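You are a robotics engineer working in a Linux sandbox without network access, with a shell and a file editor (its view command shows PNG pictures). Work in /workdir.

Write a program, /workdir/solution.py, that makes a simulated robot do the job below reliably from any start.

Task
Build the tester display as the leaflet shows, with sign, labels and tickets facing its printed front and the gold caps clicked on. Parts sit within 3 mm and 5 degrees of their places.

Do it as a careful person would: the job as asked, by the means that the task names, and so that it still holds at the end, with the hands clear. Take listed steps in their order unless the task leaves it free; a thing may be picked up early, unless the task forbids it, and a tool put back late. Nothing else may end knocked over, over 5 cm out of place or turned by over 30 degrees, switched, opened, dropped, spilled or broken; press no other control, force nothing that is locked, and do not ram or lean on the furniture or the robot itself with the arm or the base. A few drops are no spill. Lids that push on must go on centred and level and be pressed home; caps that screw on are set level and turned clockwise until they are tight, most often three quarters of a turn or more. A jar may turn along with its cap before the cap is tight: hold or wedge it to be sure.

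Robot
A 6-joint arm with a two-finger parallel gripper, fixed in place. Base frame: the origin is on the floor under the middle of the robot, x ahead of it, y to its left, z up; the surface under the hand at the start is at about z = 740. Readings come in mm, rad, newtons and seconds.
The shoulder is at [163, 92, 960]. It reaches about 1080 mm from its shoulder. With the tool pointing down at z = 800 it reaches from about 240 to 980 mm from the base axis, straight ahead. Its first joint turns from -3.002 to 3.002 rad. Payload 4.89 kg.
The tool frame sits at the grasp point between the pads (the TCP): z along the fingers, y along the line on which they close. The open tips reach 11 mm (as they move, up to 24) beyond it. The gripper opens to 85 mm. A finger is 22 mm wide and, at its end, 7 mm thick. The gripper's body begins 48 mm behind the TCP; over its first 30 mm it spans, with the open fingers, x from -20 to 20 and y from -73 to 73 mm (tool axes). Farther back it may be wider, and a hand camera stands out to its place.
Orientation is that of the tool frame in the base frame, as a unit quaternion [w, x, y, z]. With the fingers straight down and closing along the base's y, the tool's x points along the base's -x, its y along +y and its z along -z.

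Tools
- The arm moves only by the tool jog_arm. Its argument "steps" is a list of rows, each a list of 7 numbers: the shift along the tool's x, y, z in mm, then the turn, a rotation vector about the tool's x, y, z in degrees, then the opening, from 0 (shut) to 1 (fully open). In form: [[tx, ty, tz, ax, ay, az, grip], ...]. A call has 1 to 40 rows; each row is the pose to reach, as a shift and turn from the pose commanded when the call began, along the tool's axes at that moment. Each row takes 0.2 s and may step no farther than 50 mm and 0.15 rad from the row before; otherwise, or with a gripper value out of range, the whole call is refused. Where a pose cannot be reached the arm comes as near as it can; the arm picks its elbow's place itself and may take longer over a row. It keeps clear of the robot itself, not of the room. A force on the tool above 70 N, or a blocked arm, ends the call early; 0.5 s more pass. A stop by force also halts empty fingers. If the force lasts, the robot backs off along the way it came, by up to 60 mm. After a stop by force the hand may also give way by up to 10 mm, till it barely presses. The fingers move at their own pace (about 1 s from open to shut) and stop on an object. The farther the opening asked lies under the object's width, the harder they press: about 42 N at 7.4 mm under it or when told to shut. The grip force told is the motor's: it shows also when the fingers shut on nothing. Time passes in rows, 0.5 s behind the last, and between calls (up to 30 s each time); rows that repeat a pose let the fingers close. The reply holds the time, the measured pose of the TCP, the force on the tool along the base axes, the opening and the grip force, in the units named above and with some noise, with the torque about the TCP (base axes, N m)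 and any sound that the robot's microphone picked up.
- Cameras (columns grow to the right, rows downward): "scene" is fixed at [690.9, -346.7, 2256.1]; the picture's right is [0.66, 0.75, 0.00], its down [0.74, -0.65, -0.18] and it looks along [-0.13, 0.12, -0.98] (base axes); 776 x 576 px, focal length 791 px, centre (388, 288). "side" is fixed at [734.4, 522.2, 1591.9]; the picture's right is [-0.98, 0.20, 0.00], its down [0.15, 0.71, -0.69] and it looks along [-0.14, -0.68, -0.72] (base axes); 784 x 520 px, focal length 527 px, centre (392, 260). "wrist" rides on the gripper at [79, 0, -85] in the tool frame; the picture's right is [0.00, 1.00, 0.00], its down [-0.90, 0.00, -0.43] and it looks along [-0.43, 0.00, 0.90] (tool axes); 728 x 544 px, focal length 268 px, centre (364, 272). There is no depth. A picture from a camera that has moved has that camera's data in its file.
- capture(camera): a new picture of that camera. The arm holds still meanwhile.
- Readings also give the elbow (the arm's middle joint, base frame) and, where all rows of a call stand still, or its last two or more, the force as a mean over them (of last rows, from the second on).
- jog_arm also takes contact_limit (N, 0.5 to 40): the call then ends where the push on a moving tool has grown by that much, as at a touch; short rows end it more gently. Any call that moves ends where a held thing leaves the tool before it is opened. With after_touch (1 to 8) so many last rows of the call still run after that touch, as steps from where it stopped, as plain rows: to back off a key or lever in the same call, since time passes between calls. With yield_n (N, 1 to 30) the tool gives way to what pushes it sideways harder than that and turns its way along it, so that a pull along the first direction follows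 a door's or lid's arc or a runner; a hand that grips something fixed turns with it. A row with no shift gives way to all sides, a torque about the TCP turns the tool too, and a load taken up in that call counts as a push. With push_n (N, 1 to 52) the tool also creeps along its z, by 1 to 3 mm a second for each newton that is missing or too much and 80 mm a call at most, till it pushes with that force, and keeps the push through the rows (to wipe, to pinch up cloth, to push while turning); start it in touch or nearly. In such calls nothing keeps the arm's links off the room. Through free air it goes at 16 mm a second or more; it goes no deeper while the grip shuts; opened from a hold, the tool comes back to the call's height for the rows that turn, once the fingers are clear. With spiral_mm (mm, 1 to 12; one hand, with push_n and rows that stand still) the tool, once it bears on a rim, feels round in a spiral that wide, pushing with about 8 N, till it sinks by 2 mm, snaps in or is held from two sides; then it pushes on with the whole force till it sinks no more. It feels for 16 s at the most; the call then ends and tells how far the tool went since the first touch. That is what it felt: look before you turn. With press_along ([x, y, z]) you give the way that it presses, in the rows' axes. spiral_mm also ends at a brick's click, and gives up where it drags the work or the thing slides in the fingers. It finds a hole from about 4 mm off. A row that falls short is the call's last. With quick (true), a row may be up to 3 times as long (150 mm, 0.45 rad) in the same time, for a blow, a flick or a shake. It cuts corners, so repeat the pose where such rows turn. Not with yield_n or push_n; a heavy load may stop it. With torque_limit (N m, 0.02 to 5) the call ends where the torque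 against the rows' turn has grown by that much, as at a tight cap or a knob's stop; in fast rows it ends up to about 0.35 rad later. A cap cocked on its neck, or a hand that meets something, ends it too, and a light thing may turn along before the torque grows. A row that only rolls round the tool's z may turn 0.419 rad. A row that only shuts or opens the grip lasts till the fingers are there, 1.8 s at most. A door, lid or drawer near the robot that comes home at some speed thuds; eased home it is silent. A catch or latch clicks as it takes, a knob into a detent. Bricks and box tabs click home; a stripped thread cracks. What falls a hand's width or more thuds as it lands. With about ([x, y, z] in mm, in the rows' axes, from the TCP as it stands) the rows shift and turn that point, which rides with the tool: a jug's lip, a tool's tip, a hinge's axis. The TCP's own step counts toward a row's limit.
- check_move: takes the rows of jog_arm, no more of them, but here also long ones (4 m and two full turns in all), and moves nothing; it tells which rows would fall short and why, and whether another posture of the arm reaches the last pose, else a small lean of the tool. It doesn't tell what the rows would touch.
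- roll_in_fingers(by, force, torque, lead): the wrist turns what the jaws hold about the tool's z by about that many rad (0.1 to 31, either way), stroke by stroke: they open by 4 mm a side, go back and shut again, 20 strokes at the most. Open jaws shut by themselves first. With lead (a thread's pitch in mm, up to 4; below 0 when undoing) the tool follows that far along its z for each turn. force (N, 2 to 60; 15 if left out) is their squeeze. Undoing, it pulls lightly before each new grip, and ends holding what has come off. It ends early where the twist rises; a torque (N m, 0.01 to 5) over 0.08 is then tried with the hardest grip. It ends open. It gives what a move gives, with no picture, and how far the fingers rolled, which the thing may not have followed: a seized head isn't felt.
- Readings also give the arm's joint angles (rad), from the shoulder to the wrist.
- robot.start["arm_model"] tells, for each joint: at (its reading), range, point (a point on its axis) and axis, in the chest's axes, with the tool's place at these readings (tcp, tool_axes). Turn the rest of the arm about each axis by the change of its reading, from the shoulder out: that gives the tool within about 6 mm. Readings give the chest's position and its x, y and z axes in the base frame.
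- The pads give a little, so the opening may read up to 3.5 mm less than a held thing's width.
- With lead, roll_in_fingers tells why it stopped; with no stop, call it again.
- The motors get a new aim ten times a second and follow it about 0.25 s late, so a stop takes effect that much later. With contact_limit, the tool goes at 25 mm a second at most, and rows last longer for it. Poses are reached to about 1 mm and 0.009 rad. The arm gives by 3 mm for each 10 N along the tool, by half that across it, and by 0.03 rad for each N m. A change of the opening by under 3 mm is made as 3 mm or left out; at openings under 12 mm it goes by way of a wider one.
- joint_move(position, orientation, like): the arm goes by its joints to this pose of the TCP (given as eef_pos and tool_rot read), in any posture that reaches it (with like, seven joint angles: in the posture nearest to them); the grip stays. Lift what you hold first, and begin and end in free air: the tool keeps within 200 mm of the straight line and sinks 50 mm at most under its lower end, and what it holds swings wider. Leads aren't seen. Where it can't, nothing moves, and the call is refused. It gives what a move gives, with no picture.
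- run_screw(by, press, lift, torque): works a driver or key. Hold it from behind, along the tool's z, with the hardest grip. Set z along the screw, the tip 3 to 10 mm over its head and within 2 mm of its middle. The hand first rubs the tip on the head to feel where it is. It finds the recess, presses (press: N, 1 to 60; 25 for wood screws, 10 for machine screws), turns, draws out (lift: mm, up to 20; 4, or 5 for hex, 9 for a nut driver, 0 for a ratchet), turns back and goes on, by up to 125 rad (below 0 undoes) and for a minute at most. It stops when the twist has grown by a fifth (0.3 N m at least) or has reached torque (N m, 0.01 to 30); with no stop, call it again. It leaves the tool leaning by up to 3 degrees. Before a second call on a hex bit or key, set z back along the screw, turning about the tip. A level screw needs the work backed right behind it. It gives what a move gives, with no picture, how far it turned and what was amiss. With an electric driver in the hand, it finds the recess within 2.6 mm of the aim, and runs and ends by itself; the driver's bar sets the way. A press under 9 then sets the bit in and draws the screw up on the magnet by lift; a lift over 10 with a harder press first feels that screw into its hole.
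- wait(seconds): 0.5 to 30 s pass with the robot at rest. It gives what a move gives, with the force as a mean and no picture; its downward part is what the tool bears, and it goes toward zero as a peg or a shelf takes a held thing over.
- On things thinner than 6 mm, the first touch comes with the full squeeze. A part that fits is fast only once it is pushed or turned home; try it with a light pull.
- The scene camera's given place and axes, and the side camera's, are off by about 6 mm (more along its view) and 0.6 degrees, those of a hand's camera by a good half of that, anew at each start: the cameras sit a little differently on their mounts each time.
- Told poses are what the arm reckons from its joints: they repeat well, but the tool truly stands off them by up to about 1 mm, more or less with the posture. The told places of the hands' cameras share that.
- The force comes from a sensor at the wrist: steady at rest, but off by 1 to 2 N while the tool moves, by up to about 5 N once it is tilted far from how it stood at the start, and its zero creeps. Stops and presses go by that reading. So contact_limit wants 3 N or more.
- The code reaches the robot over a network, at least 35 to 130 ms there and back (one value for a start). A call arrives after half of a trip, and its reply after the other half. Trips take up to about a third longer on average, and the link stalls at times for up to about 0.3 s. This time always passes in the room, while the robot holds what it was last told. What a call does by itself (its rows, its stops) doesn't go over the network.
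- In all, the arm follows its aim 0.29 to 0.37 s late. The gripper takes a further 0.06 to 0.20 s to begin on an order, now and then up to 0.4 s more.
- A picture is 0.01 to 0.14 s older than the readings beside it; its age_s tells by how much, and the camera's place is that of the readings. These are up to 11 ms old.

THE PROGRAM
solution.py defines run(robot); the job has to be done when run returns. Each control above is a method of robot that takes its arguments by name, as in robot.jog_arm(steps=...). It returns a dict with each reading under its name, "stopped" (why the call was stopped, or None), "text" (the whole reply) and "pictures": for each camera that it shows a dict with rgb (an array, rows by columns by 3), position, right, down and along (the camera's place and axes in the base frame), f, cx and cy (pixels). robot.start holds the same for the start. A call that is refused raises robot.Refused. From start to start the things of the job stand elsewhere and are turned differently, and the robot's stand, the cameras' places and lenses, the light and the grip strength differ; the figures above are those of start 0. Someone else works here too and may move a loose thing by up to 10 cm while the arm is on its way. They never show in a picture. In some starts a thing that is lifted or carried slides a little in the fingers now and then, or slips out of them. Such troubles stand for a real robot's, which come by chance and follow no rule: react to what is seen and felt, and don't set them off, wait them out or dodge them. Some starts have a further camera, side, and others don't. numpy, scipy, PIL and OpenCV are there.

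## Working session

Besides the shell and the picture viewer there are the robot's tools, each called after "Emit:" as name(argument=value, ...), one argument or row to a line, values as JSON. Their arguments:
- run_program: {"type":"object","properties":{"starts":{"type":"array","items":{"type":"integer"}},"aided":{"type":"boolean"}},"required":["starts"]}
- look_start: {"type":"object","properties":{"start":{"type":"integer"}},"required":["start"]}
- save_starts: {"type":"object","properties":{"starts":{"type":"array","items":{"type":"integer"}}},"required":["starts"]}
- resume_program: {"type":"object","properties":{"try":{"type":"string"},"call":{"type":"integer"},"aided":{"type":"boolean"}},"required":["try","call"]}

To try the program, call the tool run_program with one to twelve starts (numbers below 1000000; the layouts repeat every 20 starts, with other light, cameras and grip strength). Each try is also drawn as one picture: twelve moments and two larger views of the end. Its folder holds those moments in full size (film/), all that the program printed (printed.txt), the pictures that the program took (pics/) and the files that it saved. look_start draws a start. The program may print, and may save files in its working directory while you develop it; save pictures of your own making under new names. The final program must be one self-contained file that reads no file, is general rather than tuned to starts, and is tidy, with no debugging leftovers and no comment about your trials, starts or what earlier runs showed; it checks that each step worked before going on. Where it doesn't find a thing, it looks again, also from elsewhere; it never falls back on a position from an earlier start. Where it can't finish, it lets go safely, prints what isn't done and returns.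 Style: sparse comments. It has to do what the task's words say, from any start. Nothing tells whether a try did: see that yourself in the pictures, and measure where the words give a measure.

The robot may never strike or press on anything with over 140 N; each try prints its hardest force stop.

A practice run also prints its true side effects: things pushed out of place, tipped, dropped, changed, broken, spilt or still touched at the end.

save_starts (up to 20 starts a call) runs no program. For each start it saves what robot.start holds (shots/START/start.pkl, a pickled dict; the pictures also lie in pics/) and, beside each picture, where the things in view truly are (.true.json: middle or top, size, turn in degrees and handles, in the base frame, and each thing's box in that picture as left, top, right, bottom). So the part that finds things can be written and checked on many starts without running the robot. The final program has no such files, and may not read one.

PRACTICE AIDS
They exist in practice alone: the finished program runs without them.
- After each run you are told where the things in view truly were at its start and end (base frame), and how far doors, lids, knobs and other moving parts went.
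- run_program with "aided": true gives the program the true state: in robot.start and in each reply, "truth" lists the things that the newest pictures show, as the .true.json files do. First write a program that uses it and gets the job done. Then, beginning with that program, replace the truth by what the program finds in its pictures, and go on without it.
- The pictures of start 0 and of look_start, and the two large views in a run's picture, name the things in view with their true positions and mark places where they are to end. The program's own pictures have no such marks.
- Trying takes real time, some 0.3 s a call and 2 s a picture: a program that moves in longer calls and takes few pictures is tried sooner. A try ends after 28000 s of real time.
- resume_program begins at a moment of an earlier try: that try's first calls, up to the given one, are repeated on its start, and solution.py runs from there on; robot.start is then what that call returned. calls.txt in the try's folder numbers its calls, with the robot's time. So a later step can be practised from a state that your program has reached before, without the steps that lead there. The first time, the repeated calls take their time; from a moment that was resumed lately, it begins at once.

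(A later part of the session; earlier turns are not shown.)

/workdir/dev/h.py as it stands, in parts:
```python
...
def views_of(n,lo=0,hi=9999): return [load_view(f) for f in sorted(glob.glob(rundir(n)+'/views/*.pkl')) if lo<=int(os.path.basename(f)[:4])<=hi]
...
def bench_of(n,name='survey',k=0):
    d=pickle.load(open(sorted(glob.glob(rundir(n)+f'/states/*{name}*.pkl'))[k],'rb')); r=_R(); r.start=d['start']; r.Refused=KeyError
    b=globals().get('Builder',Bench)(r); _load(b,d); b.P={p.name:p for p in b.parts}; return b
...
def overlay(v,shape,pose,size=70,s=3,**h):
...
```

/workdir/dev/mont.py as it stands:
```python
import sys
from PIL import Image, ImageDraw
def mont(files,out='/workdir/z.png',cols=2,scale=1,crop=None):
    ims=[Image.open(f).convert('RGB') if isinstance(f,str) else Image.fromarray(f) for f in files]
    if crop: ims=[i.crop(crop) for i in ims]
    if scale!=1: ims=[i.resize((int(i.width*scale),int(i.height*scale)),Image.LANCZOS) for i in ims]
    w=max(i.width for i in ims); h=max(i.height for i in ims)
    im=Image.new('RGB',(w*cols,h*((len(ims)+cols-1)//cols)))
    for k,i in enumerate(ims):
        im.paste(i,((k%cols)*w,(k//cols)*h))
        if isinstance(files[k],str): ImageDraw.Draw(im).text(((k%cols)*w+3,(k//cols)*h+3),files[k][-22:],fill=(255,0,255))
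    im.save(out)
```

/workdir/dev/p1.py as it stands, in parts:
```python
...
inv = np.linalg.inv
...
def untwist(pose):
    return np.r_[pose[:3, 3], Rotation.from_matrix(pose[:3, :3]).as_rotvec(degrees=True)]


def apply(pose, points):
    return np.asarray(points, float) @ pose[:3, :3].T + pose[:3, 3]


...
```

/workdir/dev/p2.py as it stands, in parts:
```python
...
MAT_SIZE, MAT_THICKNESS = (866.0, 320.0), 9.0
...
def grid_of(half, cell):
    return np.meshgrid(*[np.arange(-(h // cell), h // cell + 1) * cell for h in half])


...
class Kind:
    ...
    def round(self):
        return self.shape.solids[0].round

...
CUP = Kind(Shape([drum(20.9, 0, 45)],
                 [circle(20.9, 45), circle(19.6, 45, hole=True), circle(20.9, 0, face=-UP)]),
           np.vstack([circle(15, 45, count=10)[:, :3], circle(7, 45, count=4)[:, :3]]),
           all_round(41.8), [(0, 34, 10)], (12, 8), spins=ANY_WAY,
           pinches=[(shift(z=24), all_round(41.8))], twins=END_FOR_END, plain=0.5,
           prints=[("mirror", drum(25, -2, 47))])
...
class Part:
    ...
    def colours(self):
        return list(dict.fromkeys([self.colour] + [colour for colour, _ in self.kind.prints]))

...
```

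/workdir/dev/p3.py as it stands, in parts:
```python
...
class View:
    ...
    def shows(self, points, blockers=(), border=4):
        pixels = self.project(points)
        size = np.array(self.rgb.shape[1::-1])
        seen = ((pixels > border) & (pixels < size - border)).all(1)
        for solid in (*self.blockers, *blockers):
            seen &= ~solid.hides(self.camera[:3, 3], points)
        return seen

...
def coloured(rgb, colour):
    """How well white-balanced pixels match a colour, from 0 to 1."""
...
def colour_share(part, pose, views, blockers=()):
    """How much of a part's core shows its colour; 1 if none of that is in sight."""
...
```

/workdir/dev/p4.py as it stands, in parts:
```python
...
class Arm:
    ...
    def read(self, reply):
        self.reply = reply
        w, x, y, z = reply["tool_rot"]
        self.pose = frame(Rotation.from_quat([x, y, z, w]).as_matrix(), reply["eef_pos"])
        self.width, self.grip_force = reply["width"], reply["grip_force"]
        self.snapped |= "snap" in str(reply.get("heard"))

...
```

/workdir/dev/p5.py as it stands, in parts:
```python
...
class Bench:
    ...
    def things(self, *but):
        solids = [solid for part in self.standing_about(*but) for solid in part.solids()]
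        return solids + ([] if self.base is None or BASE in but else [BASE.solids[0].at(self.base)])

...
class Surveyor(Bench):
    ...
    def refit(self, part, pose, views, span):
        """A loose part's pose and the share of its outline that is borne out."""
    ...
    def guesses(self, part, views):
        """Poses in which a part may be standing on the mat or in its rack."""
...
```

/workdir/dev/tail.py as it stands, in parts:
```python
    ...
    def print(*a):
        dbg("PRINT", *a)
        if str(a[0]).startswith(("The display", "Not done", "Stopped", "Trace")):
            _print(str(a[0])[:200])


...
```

View /tmp/a.png

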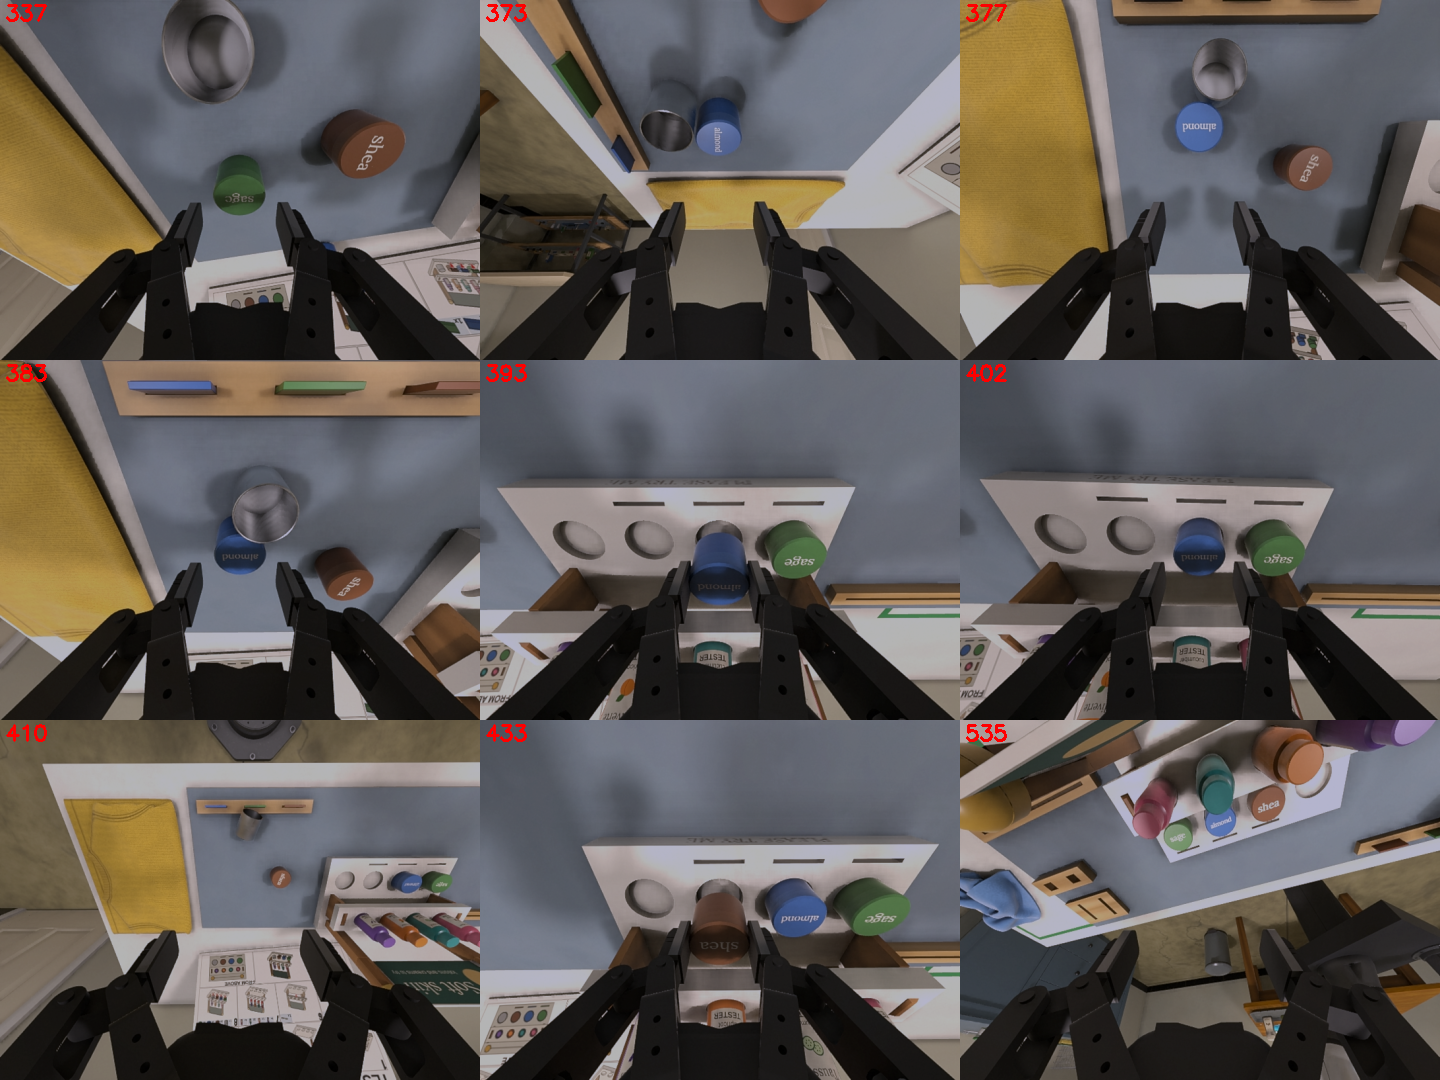

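```bash
cd /workdir; export OMP_NUM_THREADS=1 OPENBLAS_NUM_THREADS=1; grep "located steel" runs/03[34]_start161/dbg.txt | cut -c1-200 | head; cat > /tmp/t9.py <<'E'
exec(open('dev/h.py').read())
key=sys.argv[1]
b=bench_of(key,'before_left_post'); p=b.P['steel cup']; print(untwist(inv(b.mat)@p.pose))
V=views_of(key,0,40)[:9]
for v in V: v.camera=v.told@b.error
old=p.pose; p.pose=None; ims=[]
for g in b.guesses(p,V):
    pose,sh=b.refit(p,g,V,9); print(untwist(inv(b.mat)@g)[:3].round(),untwist(inv(b.mat)@pose).round(),round(sh,2),round(colour_share(p,pose,V,b.things(p)),2))
for v in V[:8]: ims.append(cv2.resize(overlay(v,CUP.shape,old,0,1),(400,300),interpolation=cv2.INTER_AREA))
cv2.imwrite('/tmp/a.png',np.vstack([np.hstack(ims[:4]),np.hstack(ims[4:])])[...,::-1])
E
python3 /tmp/t9.py 34/161
```

```text
runs/033_start161/dbg.txt:1 #20 t=37 c=42 located steel cup [ 88.68 234.4   -0.34   0.     0.    -0.  ] 0.56
runs/033_start161/dbg.txt:1 #449 t=811 c=127 located steel cup [320.96 222.14   0.04   0.    -0.    -0.  ] 0.46
runs/034_start161/dbg.txt:1 #20 t=37 c=45 located steel cup [ 91.74 233.68  -0.35  -0.     0.     0.  ] 0.58
runs/034_start161/dbg.txt:1 #516 t=1004 c=223 located steel cup [320.95 222.54  -0.01   0.    -0.    -0.  ] 0.46
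runs/034_start161/dbg.txt:1 #580 t=1234 c=296 located steel cup [337.46 233.25   0.26  -0.     0.     0.  ] 0.46
[ 92.57 234.19  -1.45  -0.     0.     0.  ]
[-375. -150.    0.] [-370. -159.   -0.   -0.   -0.    0.] 0.17 0.59
[-36. -51.   0.] [-36. -48.  -0.   0.   0.   0.] 0.17 0.9
[ 87. 234.   0.] [ 92. 234.  -0.  -0.   0.   0.] 0.58 0.64
[-318.   45.    0.] [-321.   46.   -0.   -0.    0.    0.] 0.12 1.0
[-369.  -42.    0.] [-365.  -41.   -0.    0.    0.    0.] 0.3 0.59
[-405.  -42.    0.] [-397.  -43.   -0.   -0.   -0.    0.] 0.31 0.37
[-267. -141.    0.] [-268. -137.    0.    0.   -0.   -0.] 0.12 0.9
[156. 111.   0.] [159. 118.  -0.   0.  -0.   0.] 0.19 0.81
```

View /tmp/a.png

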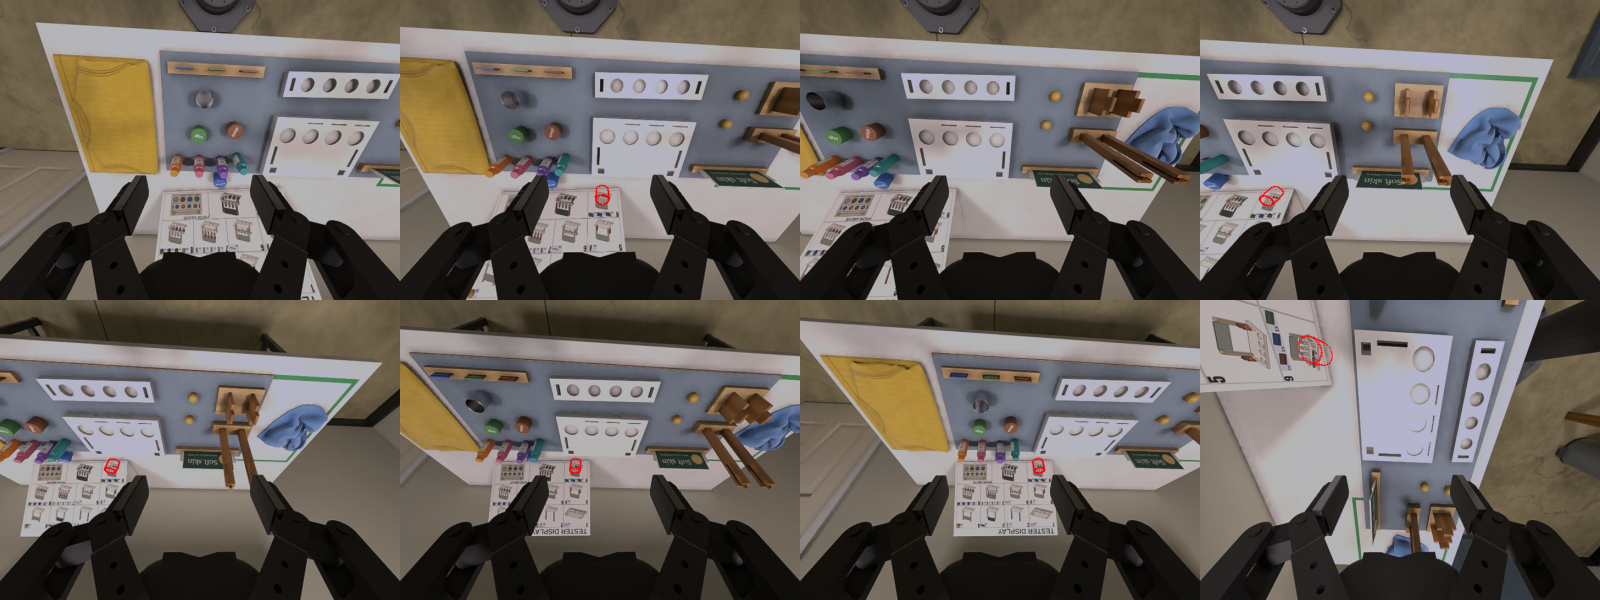

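```bash
cd /workdir; export OMP_NUM_THREADS=1 OPENBLAS_NUM_THREADS=1; grep -h " mat 0\." runs/0[23]*/dbg.txt | awk '{print $6}' | sort -n | head -5 | tr '\n' ' '; echo; grep -h "located steel" runs/0[23]*/dbg.txt | grep "#2[0-9] " | awk '{print $NF, $0}' | sort -n | head -12 | cut -c1-110; cat > /tmp/t10.py <<'E'
exec(open('dev/h.py').read())
for d in sorted(glob.glob('runs/0[23]*')):
    if not glob.glob(d+'/states/*before_left_post*') or not glob.glob(d+'/views/*'): continue
    r=d[6:8]+'/'+d.split('start')[1]
    try: b=bench_of(r,'before_left_post')
    except Exception as e: continue
    out=[]
    for v in views_of(r,0,12)[:3]:
        x,y=grid_of(np.array(MAT_SIZE)/2-15,8); pts=apply(b.mat,np.c_[x.ravel(),y.ravel(),0*x.ravel()])
        rgb=v.colours(pts[v.shows(pts)]); m=coloured(rgb,'mat')>.5
        c=np.median(rgb[m],axis=0); out.append((c/c[1])[[0,2]].round(3).tolist()+[round(m.mean(),2)])
    print(r,out)
E
python3 /tmp/t10.py > /tmp/o.txt; wc -l /tmp/o.txt; sort -t'[' -k3 -n /tmp/o.txt | (head -5; echo; tail -7); python3 - <<'E'
import numpy as np
A=np.array([eval(l.split(' ',1)[1].replace('np.float64','')) for l in open('/tmp/o.txt')]); print(np.median(A[:,0],0),A[:,0].min(0),A[:,0].max(0))
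E
```

```text
0.27 0.27 0.29 0.29 0.32 
0.50 1 #20 t=37 c=45 located steel cup [238.41 -83.78  -0.45   0.     0.     0.  ] 0.50
0.55 1 #20 t=36 c=49 located steel cup [369.18 -43.21  -0.18  -0.     0.     0.  ] 0.55
0.56 1 #20 t=36 c=44 located steel cup [369.12 -43.06  -0.57  -0.     0.     0.  ] 0.56
0.56 1 #20 t=37 c=42 located steel cup [ 88.68 234.4   -0.34   0.     0.    -0.  ] 0.56
0.56 1 #20 t=37 c=44 located steel cup [370.26 -42.98   0.38  -0.     0.     0.  ] 0.56
0.57 1 #20 t=38 c=51 located steel cup [356.27 -38.5   -0.13  -0.     0.     0.  ] 0.57
0.58 1 #20 t=37 c=45 located steel cup [ 91.74 233.68  -0.35  -0.     0.     0.  ] 0.58
0.58 1 #20 t=37 c=45 located steel cup [356.13 -41.58   0.27  -0.     0.     0.  ] 0.58
0.59 1 #20 t=36 c=35 located steel cup [342.51 -70.13  -0.05  -0.     0.     0.  ] 0.59
0.60 1 #20 t=35 c=40 located steel cup [233.22 -17.46   0.66  -0.     0.     0.  ] 0.60
0.60 1 #20 t=36 c=38 located steel cup [353.28   7.98  -0.39  -0.     0.     0.  ] 0.60
0.61 1 #20 t=36 c=42 located steel cup [232.37 -20.4   -0.89  -0.     0.     0.  ] 0.61
105 /tmp/o.txt
23/216 [[0.8690000176429749, 1.1330000162124634, np.float64(0.53)], [0.8730000257492065, 1.125, np.float64(0.57)], [0.8730000257492065, 1.1239999532699585, np.float64(0.55)]]
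31/281 [[0.8709999918937683, 1.1260000467300415, np.float64(0.52)], [0.8759999871253967, 1.1299999952316284, np.float64(0.57)], [0.8790000081062317, 1.1269999742507935, np.float64(0.53)]]
31/276 [[0.8730000257492065, 1.1299999952316284, np.float64(0.54)], [0.8889999985694885, 1.128000020980835, np.float64(0.56)], [0.875, 1.125, np.float64(0.53)]]
23/221 [[0.8740000128746033, 1.13100004196167, np.float64(0.53)], [0.8799999952316284, 1.1299999952316284, np.float64(0.57)], [0.8930000066757202, 1.1369999647140503, np.float64(0.55)]]
31/279 [[0.8740000128746033, 1.1299999952316284, np.float64(0.51)], [0.8769999742507935, 1.1269999742507935, np.float64(0.56)], [0.8740000128746033, 1.1239999532699585, np.float64(0.55)]]

28/254 [[0.8949999809265137, 1.11899995803833, np.float64(0.46)], [0.8939999938011169, 1.1160000562667847, np.float64(0.53)], [0.8960000276565552, 1.1139999628067017, np.float64(0.54)]]
22/204 [[0.8960000276565552, 1.1169999837875366, np.float64(0.49)], [0.8949999809265137, 1.1169999837875366, np.float64(0.54)], [0.8960000276565552, 1.1150000095367432, np.float64(0.56)]]
20/112 [[0.8999999761581421, 1.1299999952316284, np.float64(0.45)], [0.8949999809265137, 1.13100004196167, np.float64(0.52)], [0.8849999904632568, 1.11899995803833, np.float64(0.53)]]
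32/143 [[0.8999999761581421, 1.1269999742507935, np.float64(0.5)], [0.9079999923706055, 1.1139999628067017, np.float64(0.56)], [0.9100000262260437, 1.125, np.float64(0.54)]]
20/115 [[0.9010000228881836, 1.13100004196167, np.float64(0.46)], [0.8889999985694885, 1.128000020980835, np.float64(0.54)], [0.890999972820282, 1.1260000467300415, np.float64(0.57)]]
33/161 [[0.9549999833106995, 1.1160000562667847, np.float64(0.48)], [0.968999981880188, 1.1069999933242798, np.float64(0.52)], [0.9580000042915344, 1.1130000352859497, np.float64(0.52)]]
34/161 [[0.9559999704360962, 1.1119999885559082, np.float64(0.48)], [0.968999981880188, 1.1080000400543213, np.float64(0.51)], [0.9599999785423279, 1.1139999628067017, np.float64(0.52)]]
[0.884      1.12600005 0.51      ] [0.86900002 1.10399997 0.43      ] [0.95599997 1.14600003 0.56      ]
```

```bash
cd /workdir; grep " mat 0\." runs/0[23]*/dbg.txt | awk '{print $6,$1}' | sort -n | head -14 | tr '\n' ' '; echo; grep -h " mat 0\." runs/0[23]*/dbg.txt | awk '{print $6}' | sort -n | awk '{a[NR]=$1} END{print NR,a[int(NR/10)],a[int(NR/2)],a[NR]}'; ls shots | tr '\n' ' '; df -h /workdir | tail -1
```

```text
0.27 runs/033_start155/dbg.txt:1 0.27 runs/034_start155/dbg.txt:1 0.29 runs/033_start152/dbg.txt:1 0.29 runs/034_start152/dbg.txt:1 0.32 runs/028_start261/dbg.txt:1 0.33 runs/032_start148/dbg.txt:1 0.36 runs/022_start200/dbg.txt:1 0.36 runs/028_start263/dbg.txt:1 0.36 runs/032_start141/dbg.txt:1 0.36 runs/033_start156/dbg.txt:1 0.36 runs/034_start156/dbg.txt:1 0.37 runs/023_start220/dbg.txt:1 0.37 runs/028_start252/dbg.txt:1 0.37 runs/028_start256/dbg.txt:1 
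110 0.36 0.42 0.45
0 1 10 11 12 13 14 15 16 17 18 19 2 3 4 5 6 7 8 9 /dev/vda        252G   45G   37G  56% /
```

Emit:
save_starts(
  starts=[1000,1001,1002,1003,1004,1005,1006,1007,1008,1009,1010,1011,1012,1013,1014,1015,1016,1017,1018,1019],
)

```text
shots/1000: start.pkl, pics/000_scene.true.json, pics/000_wrist.true.json, pics/000_side.true.json
shots/1001: start.pkl, pics/000_scene.true.json, pics/000_wrist.true.json, pics/000_side.true.json
shots/1002: start.pkl, pics/000_scene.true.json, pics/000_wrist.true.json, pics/000_side.true.json
shots/1003: start.pkl, pics/000_scene.true.json, pics/000_wrist.true.json, pics/000_side.true.json
shots/1004: start.pkl, pics/000_scene.true.json, pics/000_wrist.true.json, pics/000_side.true.json
shots/1005: start.pkl, pics/000_scene.true.json, pics/000_wrist.true.json, pics/000_side.true.json
shots/1006: start.pkl, pics/000_scene.true.json, pics/000_wrist.true.json, pics/000_side.true.json
shots/1007: start.pkl, pics/000_scene.true.json, pics/000_wrist.true.json, pics/000_side.true.json
shots/1008: start.pkl, pics/000_scene.true.json, pics/000_wrist.true.json, pics/000_side.true.json
shots/1009: start.pkl, pics/000_scene.true.json, pics/000_wrist.true.json, pics/000_side.true.json
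shots/1010: start.pkl, pics/000_scene.true.json, pics/000_wrist.true.json, pics/000_side.true.json
shots/1011: start.pkl, pics/000_scene.true.json, pics/000_wrist.true.json, pics/000_side.true.json
shots/1012: start.pkl, pics/000_scene.true.json, pics/000_wrist.true.json, pics/000_side.true.json
shots/1013: start.pkl, pics/000_scene.true.json, pics/000_wrist.true.json, pics/000_side.true.json
shots/1014: start.pkl, pics/000_scene.true.json, pics/000_wrist.true.json, pics/000_side.true.json
shots/1015: start.pkl, pics/000_scene.true.json, pics/000_wrist.true.json, pics/000_side.true.json
shots/1016: start.pkl, pics/000_scene.true.json, pics/000_wrist.true.json, pics/000_side.true.json
shots/1017: start.pkl, pics/000_scene.true.json, pics/000_wrist.true.json, pics/000_side.true.json
shots/1018: start.pkl, pics/000_scene.true.json, pics/000_wrist.true.json, pics/000_side.true.json
shots/1019: start.pkl, pics/000_scene.true.json, pics/000_wrist.true.json, pics/000_side.true.json
```

Emit:
save_starts(
  starts=[1020,1021,1022,1023,1024,1025,1026,1027,1028,1029,1030,1031,1032,1033,1034,1035,1036,1037,1038,1039],
)

```text
shots/1020: start.pkl, pics/000_scene.true.json, pics/000_wrist.true.json, pics/000_side.true.json
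shots/1021: start.pkl, pics/000_scene.true.json, pics/000_wrist.true.json, pics/000_side.true.json
shots/1022: start.pkl, pics/000_scene.true.json, pics/000_wrist.true.json, pics/000_side.true.json
shots/1023: start.pkl, pics/000_scene.true.json, pics/000_wrist.true.json, pics/000_side.true.json
shots/1024: start.pkl, pics/000_scene.true.json, pics/000_wrist.true.json, pics/000_side.true.json
shots/1025: start.pkl, pics/000_scene.true.json, pics/000_wrist.true.json, pics/000_side.true.json
shots/1026: start.pkl, pics/000_scene.true.json, pics/000_wrist.true.json, pics/000_side.true.json
shots/1027: start.pkl, pics/000_scene.true.json, pics/000_wrist.true.json, pics/000_side.true.json
shots/1028: start.pkl, pics/000_scene.true.json, pics/000_wrist.true.json, pics/000_side.true.json
shots/1029: start.pkl, pics/000_scene.true.json, pics/000_wrist.true.json, pics/000_side.true.json
shots/1030: start.pkl, pics/000_scene.true.json, pics/000_wrist.true.json, pics/000_side.true.json
shots/1031: start.pkl, pics/000_scene.true.json, pics/000_wrist.true.json, pics/000_side.true.json
shots/1032: start.pkl, pics/000_scene.true.json, pics/000_wrist.true.json, pics/000_side.true.json
shots/1033: start.pkl, pics/000_scene.true.json, pics/000_wrist.true.json, pics/000_side.true.json
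shots/1034: start.pkl, pics/000_scene.true.json, pics/000_wrist.true.json, pics/000_side.true.json
shots/1035: start.pkl, pics/000_scene.true.json, pics/000_wrist.true.json, pics/000_side.true.json
shots/1036: start.pkl, pics/000_scene.true.json, pics/000_wrist.true.json, pics/000_side.true.json
shots/1037: start.pkl, pics/000_scene.true.json, pics/000_wrist.true.json, pics/000_side.true.json
shots/1038: start.pkl, pics/000_scene.true.json, pics/000_wrist.true.json, pics/000_side.true.json
shots/1039: start.pkl, pics/000_scene.true.json, pics/000_wrist.true.json, pics/000_side.true.json
```

Emit:
save_starts(
  starts=[1040,1041,1042,1043,1044,1045,1046,1047,1048,1049,1050,1051,1052,1053,1054,1055,1056,1057,1058,1059],
)

```text
shots/1040: start.pkl, pics/000_scene.true.json, pics/000_wrist.true.json, pics/000_side.true.json
shots/1041: start.pkl, pics/000_scene.true.json, pics/000_wrist.true.json, pics/000_side.true.json
shots/1042: start.pkl, pics/000_scene.true.json, pics/000_wrist.true.json, pics/000_side.true.json
shots/1043: start.pkl, pics/000_scene.true.json, pics/000_wrist.true.json, pics/000_side.true.json
shots/1044: start.pkl, pics/000_scene.true.json, pics/000_wrist.true.json, pics/000_side.true.json
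shots/1045: start.pkl, pics/000_scene.true.json, pics/000_wrist.true.json, pics/000_side.true.json
shots/1046: start.pkl, pics/000_scene.true.json, pics/000_wrist.true.json, pics/000_side.true.json
shots/1047: start.pkl, pics/000_scene.true.json, pics/000_wrist.true.json, pics/000_side.true.json
shots/1048: start.pkl, pics/000_scene.true.json, pics/000_wrist.true.json, pics/000_side.true.json
shots/1049: start.pkl, pics/000_scene.true.json, pics/000_wrist.true.json, pics/000_side.true.json
shots/1050: start.pkl, pics/000_scene.true.json, pics/000_wrist.true.json, pics/000_side.true.json
shots/1051: start.pkl, pics/000_scene.true.json, pics/000_wrist.true.json, pics/000_side.true.json
shots/1052: start.pkl, pics/000_scene.true.json, pics/000_wrist.true.json, pics/000_side.true.json
shots/1053: start.pkl, pics/000_scene.true.json, pics/000_wrist.true.json, pics/000_side.true.json
shots/1054: start.pkl, pics/000_scene.true.json, pics/000_wrist.true.json, pics/000_side.true.json
shots/1055: start.pkl, pics/000_scene.true.json, pics/000_wrist.true.json, pics/000_side.true.json
shots/1056: start.pkl, pics/000_scene.true.json, pics/000_wrist.true.json, pics/000_side.true.json
shots/1057: start.pkl, pics/000_scene.true.json, pics/000_wrist.true.json, pics/000_side.true.json
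shots/1058: start.pkl, pics/000_scene.true.json, pics/000_wrist.true.json, pics/000_side.true.json
shots/1059: start.pkl, pics/000_scene.true.json, pics/000_wrist.true.json, pics/000_side.true.json
```

Emit:
save_starts(
  starts=[1060,1061,1062,1063,1064,1065,1066,1067,1068,1069,1070,1071,1072,1073,1074,1075,1076,1077,1078,1079],
)

```text
shots/1060: start.pkl, pics/000_scene.true.json, pics/000_wrist.true.json, pics/000_side.true.json
shots/1061: start.pkl, pics/000_scene.true.json, pics/000_wrist.true.json, pics/000_side.true.json
shots/1062: start.pkl, pics/000_scene.true.json, pics/000_wrist.true.json, pics/000_side.true.json
shots/1063: start.pkl, pics/000_scene.true.json, pics/000_wrist.true.json, pics/000_side.true.json
shots/1064: start.pkl, pics/000_scene.true.json, pics/000_wrist.true.json, pics/000_side.true.json
shots/1065: start.pkl, pics/000_scene.true.json, pics/000_wrist.true.json, pics/000_side.true.json
shots/1066: start.pkl, pics/000_scene.true.json, pics/000_wrist.true.json, pics/000_side.true.json
shots/1067: start.pkl, pics/000_scene.true.json, pics/000_wrist.true.json, pics/000_side.true.json
shots/1068: start.pkl, pics/000_scene.true.json, pics/000_wrist.true.json, pics/000_side.true.json
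shots/1069: start.pkl, pics/000_scene.true.json, pics/000_wrist.true.json, pics/000_side.true.json
shots/1070: start.pkl, pics/000_scene.true.json, pics/000_wrist.true.json, pics/000_side.true.json
shots/1071: start.pkl, pics/000_scene.true.json, pics/000_wrist.true.json, pics/000_side.true.json
shots/1072: start.pkl, pics/000_scene.true.json, pics/000_wrist.true.json, pics/000_side.true.json
shots/1073: start.pkl, pics/000_scene.true.json, pics/000_wrist.true.json, pics/000_side.true.json
shots/1074: start.pkl, pics/000_scene.true.json, pics/000_wrist.true.json, pics/000_side.true.json
shots/1075: start.pkl, pics/000_scene.true.json, pics/000_wrist.true.json, pics/000_side.true.json
shots/1076: start.pkl, pics/000_scene.true.json, pics/000_wrist.true.json, pics/000_side.true.json
shots/1077: start.pkl, pics/000_scene.true.json, pics/000_wrist.true.json, pics/000_side.true.json
shots/1078: start.pkl, pics/000_scene.true.json, pics/000_wrist.true.json, pics/000_side.true.json
shots/1079: start.pkl, pics/000_scene.true.json, pics/000_wrist.true.json, pics/000_side.true.json
```

Emit:
save_starts(
  starts=[155,152,261,148,161,1080,1081,1082,1083,1084,1085,1086,1087,1088,1089,1090,1091,1092,1093,1094],
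)

```text
shots/155: start.pkl, pics/000_scene.true.json, pics/000_wrist.true.json, pics/000_side.true.json
shots/152: start.pkl, pics/000_scene.true.json, pics/000_wrist.true.json, pics/000_side.true.json
shots/261: start.pkl, pics/000_scene.true.json, pics/000_wrist.true.json, pics/000_side.true.json
shots/148: start.pkl, pics/000_scene.true.json, pics/000_wrist.true.json, pics/000_side.true.json
shots/161: start.pkl, pics/000_scene.true.json, pics/000_wrist.true.json, pics/000_side.true.json
shots/1080: start.pkl, pics/000_scene.true.json, pics/000_wrist.true.json, pics/000_side.true.json
shots/1081: start.pkl, pics/000_scene.true.json, pics/000_wrist.true.json, pics/000_side.true.json
shots/1082: start.pkl, pics/000_scene.true.json, pics/000_wrist.true.json, pics/000_side.true.json
shots/1083: start.pkl, pics/000_scene.true.json, pics/000_wrist.true.json, pics/000_side.true.json
shots/1084: start.pkl, pics/000_scene.true.json, pics/000_wrist.true.json, pics/000_side.true.json
shots/1085: start.pkl, pics/000_scene.true.json, pics/000_wrist.true.json, pics/000_side.true.json
shots/1086: start.pkl, pics/000_scene.true.json, pics/000_wrist.true.json, pics/000_side.true.json
shots/1087: start.pkl, pics/000_scene.true.json, pics/000_wrist.true.json, pics/000_side.true.json
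shots/1088: start.pkl, pics/000_scene.true.json, pics/000_wrist.true.json, pics/000_side.true.json
shots/1089: start.pkl, pics/000_scene.true.json, pics/000_wrist.true.json, pics/000_side.true.json
shots/1090: start.pkl, pics/000_scene.true.json, pics/000_wrist.true.json, pics/000_side.true.json
shots/1091: start.pkl, pics/000_scene.true.json, pics/000_wrist.true.json, pics/000_side.true.json
shots/1092: start.pkl, pics/000_scene.true.json, pics/000_wrist.true.json, pics/000_side.true.json
shots/1093: start.pkl, pics/000_scene.true.json, pics/000_wrist.true.json, pics/000_side.true.json
shots/1094: start.pkl, pics/000_scene.true.json, pics/000_wrist.true.json, pics/000_side.true.json
```

```bash
cd /workdir; ls; ls dev; wc -l dev/p*.py
```

```text
__pycache__
dev
m_scene0.png
m_scene1.png
m_scene2.png
m_scene3.png
m_scene4.png
pics
runs
shots
solution.py
start0
z.png
z1.png
z2.png
z3.png
z4.png
z5.png
__pycache__
ba.py
blob_t.py
blur2.py
blur_t.py
build.sh
cases.py
clean_v1.py
crop.py
crops.py
cup2.py
cup_t.py
descents.py
dims.py
drop_t.py
ed.py
ends.py
ev.sh
ev_t.py
exp.sh
final_views.py
find_t.py
grips.py
h.py
hold2_e.py
hold2_t.py
hold_t.py
inject1.py
inject2.py
inject3.py
inject4.py
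inject5.py
inject6.py
labels.py
leaf2.py
leaf_t.py
lean_t.py
lids.py
lids2.py
lids3.py
lids4.py
lids5.py
light_t.py
lint.py
log.sh
m2.py
m3.py
m4.py
m5.py
margins.py
marks_t.py
marks_t2.py
measure.py
mont.py
np_t.py
old
old10
old2
old3
old4
old5
old6
old7
old8
old9
p1.py
p2.py
p3.py
p4.py
p5.py
p6.py
plans.py
rng.sh
search_t.py
self_t.py
sets.json
show.py
slides.py
surv_t.py
t.py
t1.py
t1006.py
t2.py
t283.py
t3.py
t4.py
t5.py
t6.py
t7.py
tail.py
tick.pkl
tick_d.py
tick_m.py
tick_n.py
tick_v.py
tilts.py
x0.pkl
x1.py
x2.py
x3.py
x4.py
   243 dev/p1.py
   239 dev/p2.py
   551 dev/p3.py
   180 dev/p4.py
   447 dev/p5.py
   803 dev/p6.py
    24 dev/plans.py
  2487 total
```

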